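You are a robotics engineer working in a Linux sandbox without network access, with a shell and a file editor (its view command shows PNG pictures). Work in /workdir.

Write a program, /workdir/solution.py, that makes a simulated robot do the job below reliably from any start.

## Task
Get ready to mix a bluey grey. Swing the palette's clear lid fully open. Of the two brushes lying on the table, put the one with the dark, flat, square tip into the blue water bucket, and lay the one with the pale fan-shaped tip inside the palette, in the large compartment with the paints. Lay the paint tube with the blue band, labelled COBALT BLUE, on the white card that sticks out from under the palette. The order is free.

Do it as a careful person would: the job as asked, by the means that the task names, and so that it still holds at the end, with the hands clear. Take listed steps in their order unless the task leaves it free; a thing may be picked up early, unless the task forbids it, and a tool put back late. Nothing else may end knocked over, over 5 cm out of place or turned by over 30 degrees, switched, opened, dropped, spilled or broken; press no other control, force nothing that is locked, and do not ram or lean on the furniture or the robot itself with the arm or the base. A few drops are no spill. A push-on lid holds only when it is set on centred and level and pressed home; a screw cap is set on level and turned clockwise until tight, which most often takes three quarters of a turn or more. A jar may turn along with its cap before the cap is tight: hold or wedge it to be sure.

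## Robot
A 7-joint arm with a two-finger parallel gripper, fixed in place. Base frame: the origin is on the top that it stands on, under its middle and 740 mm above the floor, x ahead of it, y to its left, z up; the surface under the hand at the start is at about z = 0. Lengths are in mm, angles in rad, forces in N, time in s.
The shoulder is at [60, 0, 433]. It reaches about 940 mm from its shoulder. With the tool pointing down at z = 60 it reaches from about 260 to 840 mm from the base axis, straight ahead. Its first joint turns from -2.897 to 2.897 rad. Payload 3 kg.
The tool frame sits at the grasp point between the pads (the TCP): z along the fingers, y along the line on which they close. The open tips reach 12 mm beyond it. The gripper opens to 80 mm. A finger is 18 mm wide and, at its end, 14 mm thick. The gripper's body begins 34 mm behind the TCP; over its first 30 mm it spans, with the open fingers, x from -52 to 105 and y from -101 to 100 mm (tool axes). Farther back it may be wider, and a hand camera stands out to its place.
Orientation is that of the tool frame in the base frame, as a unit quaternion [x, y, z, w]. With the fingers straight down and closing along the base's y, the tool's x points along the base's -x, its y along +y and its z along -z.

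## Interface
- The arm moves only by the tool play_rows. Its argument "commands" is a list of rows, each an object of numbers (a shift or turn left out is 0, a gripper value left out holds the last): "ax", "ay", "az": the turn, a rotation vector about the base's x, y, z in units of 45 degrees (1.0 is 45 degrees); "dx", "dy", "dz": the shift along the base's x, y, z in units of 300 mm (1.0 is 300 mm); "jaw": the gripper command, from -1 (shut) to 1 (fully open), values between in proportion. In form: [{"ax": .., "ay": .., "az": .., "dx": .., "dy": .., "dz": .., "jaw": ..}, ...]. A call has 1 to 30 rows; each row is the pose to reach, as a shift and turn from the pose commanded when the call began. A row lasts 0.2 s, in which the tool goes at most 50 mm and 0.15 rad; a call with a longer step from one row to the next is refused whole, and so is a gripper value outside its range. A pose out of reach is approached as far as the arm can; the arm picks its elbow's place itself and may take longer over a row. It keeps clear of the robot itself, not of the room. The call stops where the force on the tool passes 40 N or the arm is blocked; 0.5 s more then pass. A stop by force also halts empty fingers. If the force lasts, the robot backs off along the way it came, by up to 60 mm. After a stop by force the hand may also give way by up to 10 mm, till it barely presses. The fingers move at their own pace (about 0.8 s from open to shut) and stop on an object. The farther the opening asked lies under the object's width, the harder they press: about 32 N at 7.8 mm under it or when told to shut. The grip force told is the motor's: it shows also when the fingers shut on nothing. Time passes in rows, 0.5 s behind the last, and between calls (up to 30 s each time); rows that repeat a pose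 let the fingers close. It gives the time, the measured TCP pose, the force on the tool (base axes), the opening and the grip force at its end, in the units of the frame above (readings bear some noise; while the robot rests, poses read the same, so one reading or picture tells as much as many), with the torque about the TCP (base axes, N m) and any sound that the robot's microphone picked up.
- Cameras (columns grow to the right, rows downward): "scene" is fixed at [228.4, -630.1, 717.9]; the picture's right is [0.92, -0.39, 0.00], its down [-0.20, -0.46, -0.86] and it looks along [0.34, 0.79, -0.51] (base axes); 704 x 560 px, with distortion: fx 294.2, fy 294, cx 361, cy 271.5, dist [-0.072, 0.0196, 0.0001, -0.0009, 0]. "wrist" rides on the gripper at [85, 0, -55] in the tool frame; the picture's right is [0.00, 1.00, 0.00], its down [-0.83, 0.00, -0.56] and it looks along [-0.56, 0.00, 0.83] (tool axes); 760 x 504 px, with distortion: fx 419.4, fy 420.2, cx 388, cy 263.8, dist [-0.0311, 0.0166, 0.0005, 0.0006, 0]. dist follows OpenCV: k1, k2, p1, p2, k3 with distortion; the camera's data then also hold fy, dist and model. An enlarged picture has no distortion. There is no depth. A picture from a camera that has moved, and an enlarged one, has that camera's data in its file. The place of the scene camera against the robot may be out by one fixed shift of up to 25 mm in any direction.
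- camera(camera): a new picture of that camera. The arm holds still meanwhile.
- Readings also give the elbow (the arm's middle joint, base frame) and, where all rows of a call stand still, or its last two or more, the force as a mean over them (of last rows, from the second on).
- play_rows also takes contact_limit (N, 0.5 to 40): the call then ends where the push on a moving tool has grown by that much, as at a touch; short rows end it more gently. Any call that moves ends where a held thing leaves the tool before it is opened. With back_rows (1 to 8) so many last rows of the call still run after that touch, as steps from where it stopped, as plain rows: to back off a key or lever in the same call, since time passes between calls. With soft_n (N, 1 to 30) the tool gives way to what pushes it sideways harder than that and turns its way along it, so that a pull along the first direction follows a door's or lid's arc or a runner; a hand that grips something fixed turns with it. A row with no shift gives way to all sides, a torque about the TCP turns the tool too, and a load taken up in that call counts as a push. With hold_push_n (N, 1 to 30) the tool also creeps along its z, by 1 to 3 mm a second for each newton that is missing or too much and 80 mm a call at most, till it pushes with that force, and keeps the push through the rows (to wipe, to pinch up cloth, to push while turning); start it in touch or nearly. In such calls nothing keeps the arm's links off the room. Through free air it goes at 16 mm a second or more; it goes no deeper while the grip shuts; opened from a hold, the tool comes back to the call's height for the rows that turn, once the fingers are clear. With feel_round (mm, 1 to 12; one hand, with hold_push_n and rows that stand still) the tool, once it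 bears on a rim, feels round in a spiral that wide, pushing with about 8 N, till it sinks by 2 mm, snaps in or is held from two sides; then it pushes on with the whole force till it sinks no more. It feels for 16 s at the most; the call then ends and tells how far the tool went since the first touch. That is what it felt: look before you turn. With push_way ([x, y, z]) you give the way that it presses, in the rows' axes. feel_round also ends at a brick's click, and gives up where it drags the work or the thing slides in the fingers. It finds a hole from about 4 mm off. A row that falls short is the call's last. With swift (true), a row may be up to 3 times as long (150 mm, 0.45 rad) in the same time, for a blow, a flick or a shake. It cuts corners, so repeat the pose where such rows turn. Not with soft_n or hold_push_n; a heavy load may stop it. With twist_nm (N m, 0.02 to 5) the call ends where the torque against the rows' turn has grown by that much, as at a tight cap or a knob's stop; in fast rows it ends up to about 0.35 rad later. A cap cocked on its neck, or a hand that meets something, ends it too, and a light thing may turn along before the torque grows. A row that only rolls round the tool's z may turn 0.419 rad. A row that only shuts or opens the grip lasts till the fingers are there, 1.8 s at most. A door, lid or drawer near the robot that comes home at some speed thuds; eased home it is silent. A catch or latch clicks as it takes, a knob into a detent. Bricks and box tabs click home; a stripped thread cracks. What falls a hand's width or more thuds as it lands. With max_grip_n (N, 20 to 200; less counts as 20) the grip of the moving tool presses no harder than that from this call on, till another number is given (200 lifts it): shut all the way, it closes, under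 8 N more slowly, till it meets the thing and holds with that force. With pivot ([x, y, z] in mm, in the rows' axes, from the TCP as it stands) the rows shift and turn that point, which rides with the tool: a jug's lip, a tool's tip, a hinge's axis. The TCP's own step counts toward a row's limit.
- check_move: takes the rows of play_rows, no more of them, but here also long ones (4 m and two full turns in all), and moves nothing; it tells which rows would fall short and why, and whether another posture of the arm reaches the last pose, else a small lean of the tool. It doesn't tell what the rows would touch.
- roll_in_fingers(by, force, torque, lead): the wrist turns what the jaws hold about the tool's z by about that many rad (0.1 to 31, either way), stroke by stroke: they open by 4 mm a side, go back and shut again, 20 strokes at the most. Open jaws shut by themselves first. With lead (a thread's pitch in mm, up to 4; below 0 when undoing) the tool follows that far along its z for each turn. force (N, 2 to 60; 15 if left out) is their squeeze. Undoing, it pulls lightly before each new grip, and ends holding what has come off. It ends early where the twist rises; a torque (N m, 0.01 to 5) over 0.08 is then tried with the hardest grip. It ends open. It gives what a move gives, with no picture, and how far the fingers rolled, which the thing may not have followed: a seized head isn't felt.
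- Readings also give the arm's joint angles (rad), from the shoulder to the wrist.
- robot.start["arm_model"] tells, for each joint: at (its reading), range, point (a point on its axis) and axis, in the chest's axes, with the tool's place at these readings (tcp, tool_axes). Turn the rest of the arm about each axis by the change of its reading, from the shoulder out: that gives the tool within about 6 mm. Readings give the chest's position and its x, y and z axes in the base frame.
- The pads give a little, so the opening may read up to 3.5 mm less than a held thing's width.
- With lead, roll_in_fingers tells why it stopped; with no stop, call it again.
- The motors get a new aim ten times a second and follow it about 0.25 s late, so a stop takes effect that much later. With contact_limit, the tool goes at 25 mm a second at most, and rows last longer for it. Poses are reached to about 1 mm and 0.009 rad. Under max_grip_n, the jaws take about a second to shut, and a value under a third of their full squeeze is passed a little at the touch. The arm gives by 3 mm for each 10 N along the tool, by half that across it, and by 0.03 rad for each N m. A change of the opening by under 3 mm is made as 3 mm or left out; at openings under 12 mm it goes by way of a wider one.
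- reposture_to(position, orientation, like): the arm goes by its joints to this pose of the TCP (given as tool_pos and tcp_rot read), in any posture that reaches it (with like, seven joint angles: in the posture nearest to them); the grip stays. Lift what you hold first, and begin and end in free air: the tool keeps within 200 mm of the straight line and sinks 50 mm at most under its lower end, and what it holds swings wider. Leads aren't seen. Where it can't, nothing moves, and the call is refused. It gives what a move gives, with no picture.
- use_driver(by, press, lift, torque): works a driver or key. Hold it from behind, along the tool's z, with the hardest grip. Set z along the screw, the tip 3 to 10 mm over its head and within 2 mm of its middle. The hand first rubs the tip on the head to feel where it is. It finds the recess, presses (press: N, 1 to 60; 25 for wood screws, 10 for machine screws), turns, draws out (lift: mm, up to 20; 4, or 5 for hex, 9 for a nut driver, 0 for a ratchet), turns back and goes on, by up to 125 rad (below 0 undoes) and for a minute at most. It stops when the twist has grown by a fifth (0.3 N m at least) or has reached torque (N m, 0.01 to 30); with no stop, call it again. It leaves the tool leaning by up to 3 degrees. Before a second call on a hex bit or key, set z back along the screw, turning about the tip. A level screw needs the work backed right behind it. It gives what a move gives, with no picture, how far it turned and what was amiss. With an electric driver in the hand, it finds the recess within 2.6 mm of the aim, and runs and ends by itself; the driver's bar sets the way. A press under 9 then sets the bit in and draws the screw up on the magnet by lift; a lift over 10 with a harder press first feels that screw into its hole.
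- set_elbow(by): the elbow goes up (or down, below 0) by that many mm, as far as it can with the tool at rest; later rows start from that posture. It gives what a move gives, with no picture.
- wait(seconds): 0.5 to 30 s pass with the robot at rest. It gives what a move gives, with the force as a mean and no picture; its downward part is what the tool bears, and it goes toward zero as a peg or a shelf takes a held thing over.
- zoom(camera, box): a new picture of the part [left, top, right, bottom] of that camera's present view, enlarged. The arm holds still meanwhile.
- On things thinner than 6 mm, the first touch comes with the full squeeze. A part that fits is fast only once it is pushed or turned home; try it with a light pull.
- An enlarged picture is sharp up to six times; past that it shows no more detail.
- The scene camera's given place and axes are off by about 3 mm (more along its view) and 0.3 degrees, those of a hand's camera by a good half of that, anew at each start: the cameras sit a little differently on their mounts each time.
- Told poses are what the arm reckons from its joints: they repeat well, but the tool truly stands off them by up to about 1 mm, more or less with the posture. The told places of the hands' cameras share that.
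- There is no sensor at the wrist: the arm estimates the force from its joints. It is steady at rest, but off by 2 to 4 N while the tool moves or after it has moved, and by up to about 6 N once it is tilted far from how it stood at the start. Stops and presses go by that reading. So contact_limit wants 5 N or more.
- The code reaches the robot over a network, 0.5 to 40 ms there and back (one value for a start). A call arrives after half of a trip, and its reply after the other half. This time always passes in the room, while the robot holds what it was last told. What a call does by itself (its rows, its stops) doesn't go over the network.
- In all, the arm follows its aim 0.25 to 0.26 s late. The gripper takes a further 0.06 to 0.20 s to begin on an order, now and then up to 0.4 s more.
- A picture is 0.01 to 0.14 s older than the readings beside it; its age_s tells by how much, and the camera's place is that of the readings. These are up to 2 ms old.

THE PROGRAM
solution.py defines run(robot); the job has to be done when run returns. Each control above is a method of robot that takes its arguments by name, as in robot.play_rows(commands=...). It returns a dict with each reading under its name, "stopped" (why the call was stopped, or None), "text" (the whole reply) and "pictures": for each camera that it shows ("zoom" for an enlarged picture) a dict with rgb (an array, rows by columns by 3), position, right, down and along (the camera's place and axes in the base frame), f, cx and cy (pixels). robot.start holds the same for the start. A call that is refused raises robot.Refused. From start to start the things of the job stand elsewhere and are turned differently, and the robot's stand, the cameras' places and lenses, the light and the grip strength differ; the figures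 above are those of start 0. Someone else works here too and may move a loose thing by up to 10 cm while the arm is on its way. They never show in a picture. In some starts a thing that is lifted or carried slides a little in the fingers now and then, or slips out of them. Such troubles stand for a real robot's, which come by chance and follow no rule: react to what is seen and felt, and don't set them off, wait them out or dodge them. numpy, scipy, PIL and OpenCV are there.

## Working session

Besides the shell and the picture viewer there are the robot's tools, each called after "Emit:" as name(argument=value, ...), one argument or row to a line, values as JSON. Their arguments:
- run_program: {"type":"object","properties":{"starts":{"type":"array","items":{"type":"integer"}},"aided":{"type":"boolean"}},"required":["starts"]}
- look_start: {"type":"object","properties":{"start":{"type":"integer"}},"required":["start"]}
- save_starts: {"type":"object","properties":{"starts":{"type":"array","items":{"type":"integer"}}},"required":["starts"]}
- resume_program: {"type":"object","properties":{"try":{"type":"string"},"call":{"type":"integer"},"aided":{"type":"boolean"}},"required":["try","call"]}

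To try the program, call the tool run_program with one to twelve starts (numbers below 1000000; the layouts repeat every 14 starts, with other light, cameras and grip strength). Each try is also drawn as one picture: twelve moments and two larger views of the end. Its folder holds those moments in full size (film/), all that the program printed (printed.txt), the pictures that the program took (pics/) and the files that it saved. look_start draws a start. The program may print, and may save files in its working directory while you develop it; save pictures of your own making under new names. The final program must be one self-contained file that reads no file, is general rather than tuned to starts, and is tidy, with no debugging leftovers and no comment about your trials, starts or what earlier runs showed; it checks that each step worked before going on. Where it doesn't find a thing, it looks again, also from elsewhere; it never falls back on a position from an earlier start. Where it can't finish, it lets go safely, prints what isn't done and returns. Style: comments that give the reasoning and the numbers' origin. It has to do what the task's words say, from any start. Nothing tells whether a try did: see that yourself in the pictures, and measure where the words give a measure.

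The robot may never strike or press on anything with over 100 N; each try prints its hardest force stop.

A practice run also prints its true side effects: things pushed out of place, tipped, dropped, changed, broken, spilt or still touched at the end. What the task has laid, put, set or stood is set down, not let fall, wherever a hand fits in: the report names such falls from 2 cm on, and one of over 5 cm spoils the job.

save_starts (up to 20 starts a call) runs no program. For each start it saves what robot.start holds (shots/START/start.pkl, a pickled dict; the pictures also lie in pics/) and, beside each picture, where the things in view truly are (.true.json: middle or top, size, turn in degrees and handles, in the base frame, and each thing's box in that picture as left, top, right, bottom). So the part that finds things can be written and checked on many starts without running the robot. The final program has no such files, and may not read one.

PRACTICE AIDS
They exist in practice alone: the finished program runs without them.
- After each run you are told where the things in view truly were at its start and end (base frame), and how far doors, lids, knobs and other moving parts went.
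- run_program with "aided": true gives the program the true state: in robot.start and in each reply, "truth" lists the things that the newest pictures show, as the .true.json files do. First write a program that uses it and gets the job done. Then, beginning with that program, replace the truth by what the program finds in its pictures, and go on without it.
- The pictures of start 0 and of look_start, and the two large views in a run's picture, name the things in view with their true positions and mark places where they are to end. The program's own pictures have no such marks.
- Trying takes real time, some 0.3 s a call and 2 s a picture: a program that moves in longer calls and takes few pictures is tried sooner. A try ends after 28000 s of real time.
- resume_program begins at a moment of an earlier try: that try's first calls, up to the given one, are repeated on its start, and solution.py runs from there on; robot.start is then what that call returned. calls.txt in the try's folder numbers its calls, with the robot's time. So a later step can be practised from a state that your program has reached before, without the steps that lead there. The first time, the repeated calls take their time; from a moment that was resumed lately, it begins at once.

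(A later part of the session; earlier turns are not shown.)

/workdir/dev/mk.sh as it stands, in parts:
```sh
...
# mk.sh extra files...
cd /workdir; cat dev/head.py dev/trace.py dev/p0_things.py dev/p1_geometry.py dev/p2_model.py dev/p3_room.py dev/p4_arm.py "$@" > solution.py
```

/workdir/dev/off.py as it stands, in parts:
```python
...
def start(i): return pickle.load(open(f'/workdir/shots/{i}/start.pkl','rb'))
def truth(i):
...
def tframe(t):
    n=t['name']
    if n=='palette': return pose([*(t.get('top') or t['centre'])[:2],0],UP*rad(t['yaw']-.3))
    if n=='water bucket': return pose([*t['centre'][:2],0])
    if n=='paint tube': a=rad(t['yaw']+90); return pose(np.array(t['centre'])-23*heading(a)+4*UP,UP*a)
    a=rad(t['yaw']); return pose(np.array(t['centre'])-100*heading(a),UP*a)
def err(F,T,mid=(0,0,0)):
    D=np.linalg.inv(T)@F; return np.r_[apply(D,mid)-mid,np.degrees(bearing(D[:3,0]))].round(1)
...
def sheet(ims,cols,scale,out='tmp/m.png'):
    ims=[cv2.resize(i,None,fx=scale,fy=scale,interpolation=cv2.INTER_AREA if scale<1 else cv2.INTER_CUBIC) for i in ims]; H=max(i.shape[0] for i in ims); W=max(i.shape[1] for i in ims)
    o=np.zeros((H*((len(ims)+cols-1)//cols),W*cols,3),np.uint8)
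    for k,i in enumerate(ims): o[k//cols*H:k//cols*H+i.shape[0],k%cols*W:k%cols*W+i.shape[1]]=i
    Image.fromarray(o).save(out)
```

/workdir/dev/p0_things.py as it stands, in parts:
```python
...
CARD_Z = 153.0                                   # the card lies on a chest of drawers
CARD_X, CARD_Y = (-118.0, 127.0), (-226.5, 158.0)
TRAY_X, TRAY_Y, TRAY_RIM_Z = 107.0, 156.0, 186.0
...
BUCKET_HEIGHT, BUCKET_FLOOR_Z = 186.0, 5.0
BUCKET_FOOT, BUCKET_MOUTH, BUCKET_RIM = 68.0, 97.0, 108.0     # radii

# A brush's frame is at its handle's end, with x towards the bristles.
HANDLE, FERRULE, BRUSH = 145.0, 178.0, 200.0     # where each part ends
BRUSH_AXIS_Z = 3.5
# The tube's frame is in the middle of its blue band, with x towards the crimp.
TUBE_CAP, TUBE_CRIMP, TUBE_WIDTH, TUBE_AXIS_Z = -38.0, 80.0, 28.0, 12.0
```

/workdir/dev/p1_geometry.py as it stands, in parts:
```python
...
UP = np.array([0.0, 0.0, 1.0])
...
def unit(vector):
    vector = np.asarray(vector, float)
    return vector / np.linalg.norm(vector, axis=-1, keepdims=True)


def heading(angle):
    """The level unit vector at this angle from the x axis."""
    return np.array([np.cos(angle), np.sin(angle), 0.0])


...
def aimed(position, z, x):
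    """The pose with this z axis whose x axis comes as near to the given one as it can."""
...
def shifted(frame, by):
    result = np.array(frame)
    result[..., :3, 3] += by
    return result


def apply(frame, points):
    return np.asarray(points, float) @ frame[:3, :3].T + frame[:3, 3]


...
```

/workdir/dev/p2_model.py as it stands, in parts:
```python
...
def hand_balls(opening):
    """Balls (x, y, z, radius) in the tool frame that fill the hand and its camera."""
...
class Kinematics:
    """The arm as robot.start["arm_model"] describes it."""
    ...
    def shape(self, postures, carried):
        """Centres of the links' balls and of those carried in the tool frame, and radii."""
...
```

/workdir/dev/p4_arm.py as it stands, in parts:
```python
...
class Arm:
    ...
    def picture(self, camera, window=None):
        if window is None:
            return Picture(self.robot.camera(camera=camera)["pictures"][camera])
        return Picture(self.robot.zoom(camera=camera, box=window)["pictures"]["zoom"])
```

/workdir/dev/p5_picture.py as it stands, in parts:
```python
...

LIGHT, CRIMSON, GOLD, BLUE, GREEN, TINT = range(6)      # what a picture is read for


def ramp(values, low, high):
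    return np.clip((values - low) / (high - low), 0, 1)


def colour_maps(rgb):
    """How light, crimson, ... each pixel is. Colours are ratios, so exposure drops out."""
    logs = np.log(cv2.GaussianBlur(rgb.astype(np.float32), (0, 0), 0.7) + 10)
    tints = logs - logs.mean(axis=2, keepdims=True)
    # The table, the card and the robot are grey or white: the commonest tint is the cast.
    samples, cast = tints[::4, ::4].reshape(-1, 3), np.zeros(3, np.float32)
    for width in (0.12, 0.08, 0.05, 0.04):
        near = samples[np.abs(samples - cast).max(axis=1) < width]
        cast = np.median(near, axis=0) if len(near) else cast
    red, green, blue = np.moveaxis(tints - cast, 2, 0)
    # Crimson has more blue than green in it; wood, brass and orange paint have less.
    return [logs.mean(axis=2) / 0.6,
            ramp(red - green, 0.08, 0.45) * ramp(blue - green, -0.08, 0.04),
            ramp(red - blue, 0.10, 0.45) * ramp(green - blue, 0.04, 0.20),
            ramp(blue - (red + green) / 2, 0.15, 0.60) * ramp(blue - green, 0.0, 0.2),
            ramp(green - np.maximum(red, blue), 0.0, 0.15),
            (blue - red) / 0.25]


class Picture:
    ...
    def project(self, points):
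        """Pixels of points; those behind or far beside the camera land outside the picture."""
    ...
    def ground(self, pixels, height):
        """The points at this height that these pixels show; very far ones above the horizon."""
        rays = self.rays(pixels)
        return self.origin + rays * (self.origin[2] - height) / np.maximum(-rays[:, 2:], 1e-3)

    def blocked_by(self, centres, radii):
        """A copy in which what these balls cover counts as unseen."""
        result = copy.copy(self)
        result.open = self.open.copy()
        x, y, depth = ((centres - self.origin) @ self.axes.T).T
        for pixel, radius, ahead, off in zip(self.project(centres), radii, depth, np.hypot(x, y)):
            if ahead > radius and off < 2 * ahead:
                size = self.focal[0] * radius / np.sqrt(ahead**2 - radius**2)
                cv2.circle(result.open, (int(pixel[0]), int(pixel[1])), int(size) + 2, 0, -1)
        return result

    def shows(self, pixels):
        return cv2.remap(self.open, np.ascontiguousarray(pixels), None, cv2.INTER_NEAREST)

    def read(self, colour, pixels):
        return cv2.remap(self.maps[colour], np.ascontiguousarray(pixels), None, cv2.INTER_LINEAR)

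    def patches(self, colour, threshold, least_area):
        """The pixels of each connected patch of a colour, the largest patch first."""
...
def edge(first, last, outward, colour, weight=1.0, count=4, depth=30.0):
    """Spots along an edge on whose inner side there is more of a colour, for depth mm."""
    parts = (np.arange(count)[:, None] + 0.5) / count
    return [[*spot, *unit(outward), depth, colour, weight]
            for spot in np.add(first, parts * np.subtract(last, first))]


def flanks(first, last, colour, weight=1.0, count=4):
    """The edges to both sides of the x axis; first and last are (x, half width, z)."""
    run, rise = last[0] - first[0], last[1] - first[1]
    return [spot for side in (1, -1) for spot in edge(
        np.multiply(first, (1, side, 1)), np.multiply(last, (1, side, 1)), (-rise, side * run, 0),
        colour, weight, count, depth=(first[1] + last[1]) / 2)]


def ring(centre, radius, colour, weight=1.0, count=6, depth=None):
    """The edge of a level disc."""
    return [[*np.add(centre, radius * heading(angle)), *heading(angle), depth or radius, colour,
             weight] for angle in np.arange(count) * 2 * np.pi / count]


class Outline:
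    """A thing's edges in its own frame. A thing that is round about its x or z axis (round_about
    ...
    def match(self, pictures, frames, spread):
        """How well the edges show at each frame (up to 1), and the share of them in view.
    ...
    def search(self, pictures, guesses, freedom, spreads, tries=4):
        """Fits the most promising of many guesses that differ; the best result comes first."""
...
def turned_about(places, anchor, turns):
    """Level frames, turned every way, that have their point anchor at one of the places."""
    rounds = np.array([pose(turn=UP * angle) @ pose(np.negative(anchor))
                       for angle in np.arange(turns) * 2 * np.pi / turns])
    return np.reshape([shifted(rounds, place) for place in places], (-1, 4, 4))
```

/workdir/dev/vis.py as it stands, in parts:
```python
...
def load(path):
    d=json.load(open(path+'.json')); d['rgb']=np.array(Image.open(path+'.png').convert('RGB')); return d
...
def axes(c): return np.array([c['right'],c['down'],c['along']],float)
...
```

View /workdir/tmp/m.png

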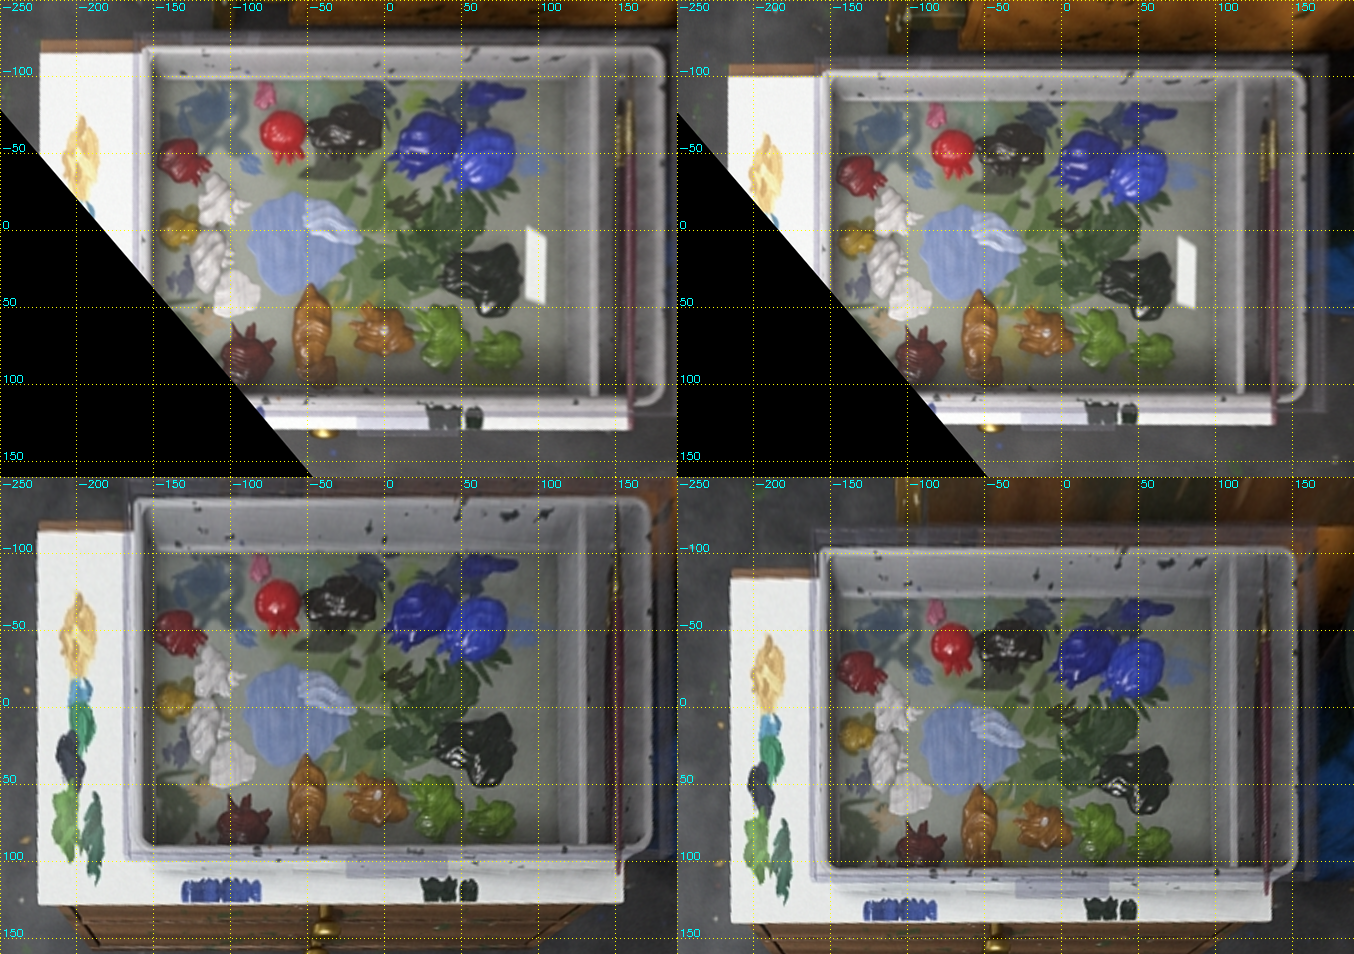

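```bash
cd /workdir; cat > dev/p6_find.py <<'E'

# --------------------------------------------------------------------------------------
# What the things look like, and how each is found in pictures.
# --------------------------------------------------------------------------------------

# Heaps of paint in the tray: x, y, radius, colour, weight (below 0: darker than around it).
PAINTS = [(-54, 27, 22, BLUE, 1), (-44, 58, 20, BLUE, 1), (-62, -69, 15, LIGHT, 0.1),
          (65, -50, 15, GOLD, 1), (65, -5, 16, GOLD, 1), (70, 34, 17, GREEN, 0.7),
          (77, 70, 15, GREEN, 0.7), (-62, -30, 19, LIGHT, -0.7), (32, 60, 21, LIGHT, -0.7),
          (-15, -112, 14, LIGHT, 0.7), (42, -98, 14, LIGHT, 0.7), (8, -60, 31, TINT, 0.7)]
TRAY_EDGES = (
    [spot for x, y, *heap in PAINTS for spot in ring((x, y, 161), *heap)]
    + edge((-105, -140, TRAY_RIM_Z), (-105, 140, TRAY_RIM_Z), (-1, 0, 0), LIGHT, count=12, depth=8)
    + edge((-95, TRAY_Y, TRAY_RIM_Z), (95, TRAY_Y, TRAY_RIM_Z), (0, 1, 0), LIGHT, count=12, depth=4)
    + edge((102, -140, TRAY_RIM_Z), (102, 140, TRAY_RIM_Z), (-1, 0, 0), LIGHT, count=12, depth=4)
    + edge((-90, -151, TRAY_RIM_Z), (90, -151, TRAY_RIM_Z), (0, 1, 0), LIGHT, count=12, depth=4))
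CARD_EDGES = (
    edge((-110, CARD_Y[0], CARD_Z), (122, CARD_Y[0], CARD_Z), (0, -1, 0), LIGHT, count=20, depth=9)
    + edge((CARD_X[1], -222, CARD_Z), (CARD_X[1], 150, CARD_Z), (1, 0, 0), LIGHT, count=24)
    + edge((-115, -222, CARD_Z), (-115, -180, CARD_Z), (-1, 0, 0), LIGHT, count=5))
TRAY, CARD, PALETTE = Outline(TRAY_EDGES), Outline(CARD_EDGES), Outline(TRAY_EDGES + CARD_EDGES)


def level(shift, turn):
    """The freedom of a thing that lies on a level top."""
    return (shift, shift, 0, 0, 0, turn)


def find_palette(picture):
    """The tray's frame and its match. Any blue or orange patch may be a heap of its paint."""
    guesses = []
    for colour, heap in ((BLUE, (-50, 42, 161)), (GOLD, (65, -5, 161))):
        middles = [patch.mean(axis=0) for patch in picture.patches(colour, 0.5, 8)[:40]]
        if middles:
            guesses += list(turned_about(picture.ground(middles, heap[2]), heap, 48))
    results = PALETTE.search([picture], guesses, level(15, 0.08), (14, 10, 7, 5, 3, 2))
    return results[0] if results else (None, 0, 0)

E
cat > tmp/a.py <<'E'
exec(open('/workdir/dev/off.py').read())
for i in range(54):
    st=start(i); T=tframe(truth(i)['palette']); K=Kinematics(st); c,r=K.shape(st['joint angles'],hand_balls(80)); s=f'{i:2d}'
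    for cam in ('scene','wrist'):
        t0=time.time(); p=Picture(st['pictures'][cam]).blocked_by(c[0],r)
        F,m,v=find_palette(p); s+=f' | {m:.2f} {v:.2f} {err(F,T)[[0,1,3]] if F is not None else None}'.ljust(40)
    print(s, f'{time.time()-t0:.1f}')
E
python3 tmp/a.py | awk 'NR%2==0 || /e\+|[0-9]{3}\./'
```

```text
 1 | 0.60 1.00 [ -4.  -13.8   0.2]         | 0.55 0.90 [ 1.2 -1.1 -0.4]            0.3
 3 | 0.73 1.00 [ 7.2 -0.9  0.1]            | 0.72 1.00 [ 5.  -1.2 -0. ]            0.4
 5 | 0.64 1.00 [-2.8 13.6 -0.4]            | 0.22 0.34 [ 0.  -1.3 -0.7]            0.4
 7 | 0.62 1.00 [-12.9   2.7   0. ]         | 0.59 1.00 [-2.9  0.7  0.1]            0.3
 9 | 0.71 1.00 [ -4.8 -11.4  -0.2]         | 0.76 1.00 [ 4.3 -2.4  0.1]            0.3
11 | 0.41 1.00 [-2.3 34.1 -1.6]            | 0.61 1.00 [-3.2  0.3  0.2]            0.3
13 | 0.52 1.00 [14.2  8.3 -0.5]            | 0.05 0.33 [ -33.1 -279.3  -22.1]      0.3
15 | 0.56 0.97 [ -9.6 -16.6   0.7]         | 0.73 1.00 [3.2 0.1 0.2]               0.3
17 | 0.65 1.00 [-16.8   4.7  -0. ]         | 0.40 0.58 [ 2.4 -3.6 -0.2]            0.3
19 | 0.44 1.00 [-13.5  -7.8  -0.1]         | 0.71 1.00 [ 0.7  1.2 -0.1]            0.3
21 | 0.48 1.00 [ -3.4 -15.8   0. ]         | 0.62 0.89 [-1.8  0.9  0.3]            0.3
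23 | 0.66 1.00 [-7.1 -6.6 -0. ]            | 0.29 0.42 [-3.8 -0.7  0. ]            0.3
25 | 0.57 1.00 [-20.2  10.4   0.6]         | 0.71 0.97 [ 3.2 -6.   0. ]            0.4
27 | 0.47 1.00 [-15.7   0.3  -0.4]         | 0.05 0.31 [  35.1 -262.2   22. ]      0.3
29 | 0.63 1.00 [-489264.9  258301.2    -139.9] | 0.59 0.87 [ 4.5 -3.3  0.4]            0.3
31 | 0.44 0.83 [ -3.2 -15.2  -0. ]         | 0.75 1.00 [ 1.2 -1.3  0.1]            0.3
33 | 0.46 1.00 [ -5.1 -24.4   0. ]         | 0.71 1.00 [ 3.1 -2.7 -0. ]            0.3
35 | 0.56 1.00 [ -5.8 -14.4   0.1]         | 0.52 0.79 [ 1.4  1.5 -0.3]            0.3
37 | 0.59 1.00 [-1.1 10.4 -0.4]            | 0.65 0.98 [ 0.6  1.6 -0.3]            0.4
39 | 0.67 1.00 [-3.2 -9.5 -0.1]            | 0.62 0.93 [ 3.8 -1.4  0.4]            0.3
41 | 0.62 1.00 [ 3.  -5.1  0.3]            | 0.06 0.31 [  30.3 -263.4   20.9]      0.3
43 | 0.61 1.00 [ 7.2 -0.4 -0.2]            | 0.66 1.00 [ 1.  -0.5 -0.3]            0.3
45 | 0.44 1.00 [-11.3 -24.3   0.3]         | 0.74 1.00 [-1.2  0.2 -0. ]            0.3
47 | 0.67 1.00 [-10.1  -9.3   0.1]         | 0.41 0.60 [-0.1 -0.2 -0.1]            0.3
49 | 0.69 1.00 [-8.4 -6.4  0.4]            | 0.71 1.00 [-1.6 -2.4 -0.3]            0.4
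51 | 0.49 1.00 [ 8.2 -0.8  0.3]            | 0.11 1.00 [-439.2 -208.4  -97.4]      0.3
53 | 0.52 1.00 [ 3.6 -9.   0.3]            | 0.74 1.00 [ 5.7 -2.9 -0.1]            0.3
```

```bash
cd /workdir; cat > tmp/a.py <<'E'
exec(open('/workdir/dev/off.py').read())
ims=[]
for sh,i in [(start(i)['pictures']['wrist'],i) for i in (33,36,45,50)]+[(vis.load('runs/012_start14/pics/092_wrist'),0),(vis.load('runs/012_start16/pics/093_wrist'),2),(vis.load('runs/012_start17/pics/089_wrist'),3),(start(31)['pictures']['scene'],31)]:
    p=Picture(sh); c=tframe(truth(i)['water bucket'])[:3,3]; im=sh['rgb'].copy()
    im=(255*(im/255.)**0.6).astype(np.uint8)
    for r,z,col in ((108,180,(255,255,0)),(97,186,(255,0,0)),(68,0,(0,255,0))):
        for q in p.project(np.array([c+r*heading(a)+z*UP for a in np.arange(24)*np.pi/12])): 
            if 0<=q[0]<im.shape[1] and 0<=q[1]<im.shape[0]: im[int(q[1]),int(q[0])]=col
    m=p.project((c+110*UP)[None])[0]; R=int(p.focal[0]*165/np.dot(c+110*UP-p.origin,p.axes[2]))
    ims.append(cv2.resize(cv2.getRectSubPix(im,(2*R,2*R),(float(m[0]),float(m[1]))),(340,340),interpolation=cv2.INTER_CUBIC))
sheet(ims,4,1)
E
python3 tmp/a.py
```

```text
(no output)
```

View /workdir/tmp/m.png

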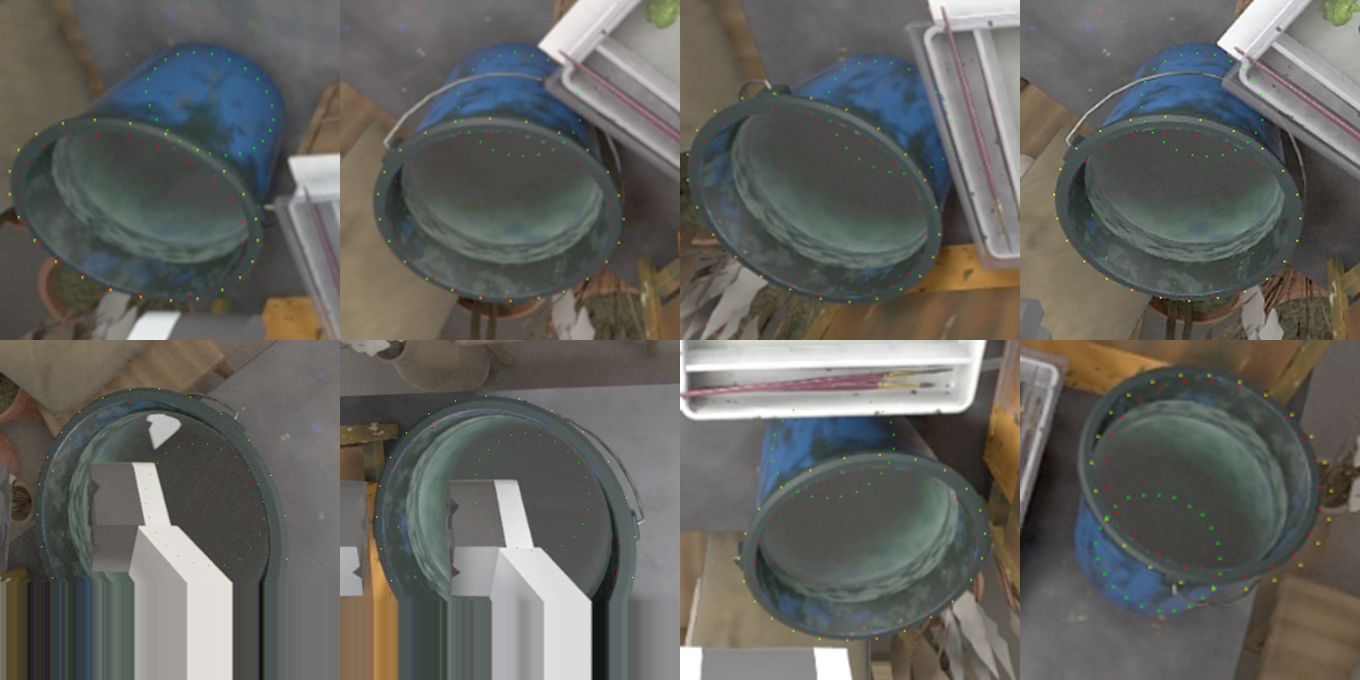

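```bash
cd /workdir; python3 - <<'E'
s=open('dev/p5_picture.py').read()
s=s.replace("ramp(green - np.maximum(red, blue), 0.0, 0.15)","ramp(green - red, 0.0, 0.20)")
s=s.replace('''    def blocked_by(self''','''    def nearby(self, pixels, height):
        """Like ground, but only those points that lie within the arm's surroundings."""
        points = self.ground(pixels, height) if len(pixels) else np.zeros((0, 3))
        return points[np.linalg.norm(points, axis=1) < SURROUNDINGS]

    def blocked_by(self''')
s=s.replace("range(6)      # what a picture is read for\n","range(6)      # what a picture is read for\nSURROUNDINGS = 1400.0      # the arm's reach, a brush's length and a bucket's width\n")
open('dev/p5_picture.py','w').write(s)
s=open('dev/p0_things.py').read()
s=s.replace("= 68.0, 97.0, 108.0","= 76.0, 97.0, 108.0").replace("= 145.0, 178.0, 200.0","= 146.0, 178.0, 200.0").replace("BRUSH_AXIS_Z = 3.5","BRUSH_AXIS_Z = 4.0").replace("-38.0, 80.0, 28.0, 12.0","-38.0, 76.0, 27.0, 12.0")
open('dev/p0_things.py','w').write(s)
s=open('dev/p6_find.py').read()
s=s.replace('''        if middles:
            guesses += list(turned_about(picture.ground(middles, heap[2]), heap, 48))
''','''        guesses += list(turned_about(picture.nearby(middles, heap[2]), heap, 48))
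''')
s=s.replace('''    return results[0] if results else (None, 0, 0)
''','''    return results[0] if results else NOTHING
''').replace('''def level(shift''','''# The bucket is blue below and smeared dark green above; x of its frame faces the camera.
BUCKET = Outline(
    ring((0, 0, BUCKET_HEIGHT - 4), BUCKET_RIM, GREEN, count=36, depth=12)
    + ring((0, 0, BUCKET_HEIGHT - 4), BUCKET_RIM, LIGHT, -0.3, count=36, depth=12)
    + [spot for spot in ring((0, 0, 6), BUCKET_FOOT, BLUE, count=24) if spot[0] > 20]
    + [spot for side in (1, -1) for spot in edge(
        (0, side * 80, 20), (0, side * 92, 100), (0, side, 0), BLUE, count=5)], round_about=2)

# The tube lies on its cap and its crimp, so its axis sinks by 1 in 7 towards the crimp.
BAND_EDGES = (flanks((-10, 13.5, 1), (10, 14, -1), BLUE, 1.5, count=4)
              + edge((-11, -8, 13), (-11, 8, 13), (-1, 0, 0), BLUE, 1.5, depth=11)
              + edge((11, -8, 11), (11, 8, 11), (1, 0, 0), BLUE, 1.5, depth=11))
TUBE = Outline(BAND_EDGES + flanks((14, 14.5, -2), (70, 18.5, -10), LIGHT, count=8)
               + flanks((-36, 9, 4), (-26, 9, 4), LIGHT, count=2)
               + edge((72, -15, -10), (72, 15, -10), (1, 0, 0), LIGHT, depth=4)
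               + edge((TUBE_CAP, -4, 5), (TUBE_CAP, 4, 5), (-1, 0, 0), LIGHT, count=2, depth=8),
               round_about=0)


def handle_edges(belly):
    """A crimson handle that swells to this radius, and its joint with the brass ferrule."""
    return (flanks((2, 2, 0), (55, 0.84 * belly, 0), CRIMSON, count=6)
            + flanks((55, 0.84 * belly, 0), (105, belly, 0), CRIMSON, count=6)
            + flanks((105, belly, 0), (HANDLE - 2, 0.9 * belly, 0), CRIMSON, count=5)
            + edge((0, -1, 0), (0, 1, 0), (-1, 0, 0), CRIMSON, 2, count=2)
            + edge((HANDLE, -3, 2), (HANDLE, 3, 2), (1, 0, 0), CRIMSON, 2, count=2)
            + edge((HANDLE, -3, 2), (HANDLE, 3, 2), (-1, 0, 0), GOLD, 2, count=2))


FAN = Outline(handle_edges(4.1) + flanks((148, 3.4, 0), (FERRULE, 4.6, 0), GOLD)
              + flanks((179, 6, 0), (189, 17, 0), GOLD, count=3)
              + flanks((193, 16, 0), (199, 2, 0), GOLD, count=3), round_about=0)
FLAT = Outline(handle_edges(4.9) + flanks((150, 3.8, 0), (FERRULE - 2, 8.8, 0), GOLD, count=5)
               + edge((FERRULE, -8, 0), (FERRULE, 8, 0), (1, 0, 0), GOLD, count=6, depth=12)
               + flanks((181, 9, 0), (BRUSH - 2, 9, 0), LIGHT, -0.4), round_about=0)

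NOTHING = (None, 0.0, 0.0)       # no frame, no match, nothing in view


def level(shift''')
s+='''
def find_bucket(picture):
    """The bucket's frame and its match; it is tried all over the table, every 25 mm."""
    steps = np.arange(-SURROUNDINGS, SURROUNDINGS, 25)
    places = np.stack(np.meshgrid(steps, steps, 0), axis=-1).reshape(-1, 3)
    places = places[picture.shows(picture.project(places[None] + 120 * UP))[0] > 0]
    results = BUCKET.search([picture], turned_about(places, (0, 0, 0), 1), level(15, 0),
                            (18, 12, 8, 6, 4), tries=3)
    return results[0] if results else NOTHING


def tube_guesses(picture, top):
    """Any blue patch may be the band of the tube, lying on a top of this height."""
    middles = [patch.mean(axis=0) for patch in picture.patches(BLUE, 0.5, 8)[:40]]
    return turned_about(picture.nearby(middles, top + TUBE_AXIS_Z), (0, 0, 0), 24)


def streaks(picture):
    """The two end pixels of each long crimson patch."""
    found = []
    for patch in picture.patches(CRIMSON, 0.15, 12)[:60]:
        middle = patch.mean(axis=0)
        _, sizes, axes = np.linalg.svd(patch - middle, full_matrices=False)
        along = (patch - middle) @ axes[0]
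        if sizes[0] > 3 * sizes[1] and np.ptp(along) > 10:
            found.append(middle + np.outer((along.min(), along.max()), axes[0]))
    return found[:25]


def brushes_through(point, direction):
    """The brushes, either way round, whose handles run through a point in this direction."""
    frames = []
    for x in (unit(direction), -unit(direction)):
        frame = aimed(point, UP - x * x[2], x)
        frames += [shifted(frame, -along * x) for along in np.arange(8, HANDLE, 10)]
    return frames


def brush_guesses(picture, top):
    """Any crimson streak may be part of a brush that lies on a top of this height."""
    pairs = [picture.nearby(ends, top + BRUSH_AXIS_Z) for ends in streaks(picture)]
    return [frame for pair in pairs if len(pair) == 2
            for frame in brushes_through(pair.mean(axis=0), pair[1] - pair[0])]


def paleness(picture, frame):
    """How much of a brush's tip is tan (the fan) rather than dark; None if it isn't in view."""
    tip = apply(frame, [[(x, y, 0) for x in (185, 189, 193) for y in (-6, -3, 0, 3, 6)]])
    pixels = picture.project(tip)
    seen = picture.shows(pixels) > 0
    return picture.read(GOLD, pixels)[seen].mean() if seen.mean() > 0.5 else None

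'''
open('dev/p6_find.py','w').write(s)
E
cat > tmp/a.py <<'E'
exec(open('/workdir/dev/off.py').read())
from collections import defaultdict
R=defaultdict(list)
for i in range(54):
    st=start(i); TT=truth(i); K=Kinematics(st); c,r=K.shape(st['joint angles'],hand_balls(80))
    for cam in ('scene','wrist'):
        p=Picture(st['pictures'][cam]).blocked_by(c[0],r); tol=45 if cam=='scene' else 15
        for n,O in (('water bucket',BUCKET),('paint tube',TUBE),('fan stippler brush',FAN),('flat brush',FLAT)):
            T=tframe(TT[n]); t0=time.time(); v0=O.match([p],T,2)[1][0]
            if O is BUCKET: res=[find_bucket(p)]
            elif O is TUBE: res=O.search([p],tube_guesses(p,0),level(6,.15),(7,5,3,2,1.5))
            else: res=O.search([p],brush_guesses(p,0),(6,3,0,0,0,.05),(6,4,3,2,1.5,1.5))
            ok=False
            for F,m,v in res:
                if F is None: continue
                e=err(F,T,O.middle); good=np.abs(e[:2]).max()<tol and (O is BUCKET or abs(e[3])<12)
                other=O in (FAN,FLAT) and np.abs(err(F,tframe(TT['flat brush' if O is FAN else 'fan stippler brush']),O.middle)[[0,1,3]]).max()<tol
                pal=paleness(p,F) if O in (FAN,FLAT) else None
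                if good and not ok: R[n,cam,'hit'].append((m,v,*np.abs(e[[0,1,3]]),np.nan if pal is None else pal,i)); ok=True
                elif not good and not other: R[n,cam,'false'].append((m,v,i))
            if not ok and v0>.8: R[n,cam,'miss'].append(i)
            R[n,cam,'t'].append(time.time()-t0)
for n in ('water bucket','paint tube','fan stippler brush','flat brush'):
  for cam in ('scene','wrist'):
    h=np.array(R[n,cam,'hit']); h=h[h[:,1]>.8]; f=np.array(sorted(R[n,cam,'false'])[::-1][:4])
    print(n[:5],cam,len(h),'match',np.percentile(h[:,0],[0,10,50]),'err',h[:,2:5].max(0),'pale',np.nanpercentile(h[:,5],[0,5,95,100]) if 'brush' in n else '','miss',R[n,cam,'miss'],'false',f[:,0],f[:,2].astype(int),f't{np.mean(R[n,cam,"t"]):.2f}')
E
python3 tmp/a.py
```

```text
Traceback (most recent call last):
  File "/workdir/tmp/a.py", line 26, in <module>
    print(n[:5],cam,len(h),'match',np.percentile(h[:,0],[0,10,50]),'err',h[:,2:5].max(0),'pale',np.nanpercentile(h[:,5],[0,5,95,100]) if 'brush' in n else '','miss',R[n,cam,'miss'],'false',f[:,0],f[:,2].astype(int),f't{np.mean(R[n,cam,"t"]):.2f}')
                                                                                                                                                                                             ~^^^^^
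IndexError: too many indices for array: array is 1-dimensional, but 2 were indexed
```

```bash
cd /workdir; sed -i 's/f=np.array(sorted(R\[n,cam,.false.\])\[::-1\]\[:4\])/f=np.array(sorted(R[n,cam,"false"])[::-1][:4]).reshape(-1,3)/' tmp/a.py; cp tmp/a.py dev/t_starts.py; python3 tmp/a.py
```

```text
water scene 53 match [0.29 0.32 0.37] err [38.3 21.6  0. ] pale  miss [] false [] [] t0.19
water wrist 34 match [0.22 0.27 0.35] err [13.7  8.1  0. ] pale  miss [32, 43] false [0.2  0.17 0.16 0.15] [43 32 52 53] t0.11
paint scene 54 match [0.76 0.8  0.86] err [31.5 22.2  7.4] pale  miss [] false [0.62 0.62 0.62 0.62] [15 15 48  0] t0.06
paint wrist 14 match [0.82 0.83 0.87] err [6.  7.5 6.7] pale  miss [19] false [0.52 0.51 0.51 0.51] [ 9 39 34 33] t0.06
fan s scene 53 match [0.18 0.39 0.63] err [20.1 27.9  1.8] pale [0.54 0.72 1.   1.  ] miss [9] false [0.63 0.59 0.58 0.56] [32 10  4 30] t0.09
fan s wrist 11 match [0.66 0.67 0.76] err [6.4 3.3 0.5] pale [0.99 1.   1.   1.  ] miss [] false [0.55 0.54 0.52 0.51] [50  4 19  6] t0.09
flat  scene 53 match [0.39 0.48 0.68] err [29.9 25.5  2.7] pale [0.   0.   0.01 0.09] miss [9] false [0.66 0.62 0.6  0.58] [32  4  9 44] t0.09
flat  wrist 37 match [0.56 0.69 0.83] err [6.  5.9 1.1] pale [0.   0.   0.02 0.04] miss [] false [0.55 0.54 0.52 0.52] [ 6  8  4 50] t0.09
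```

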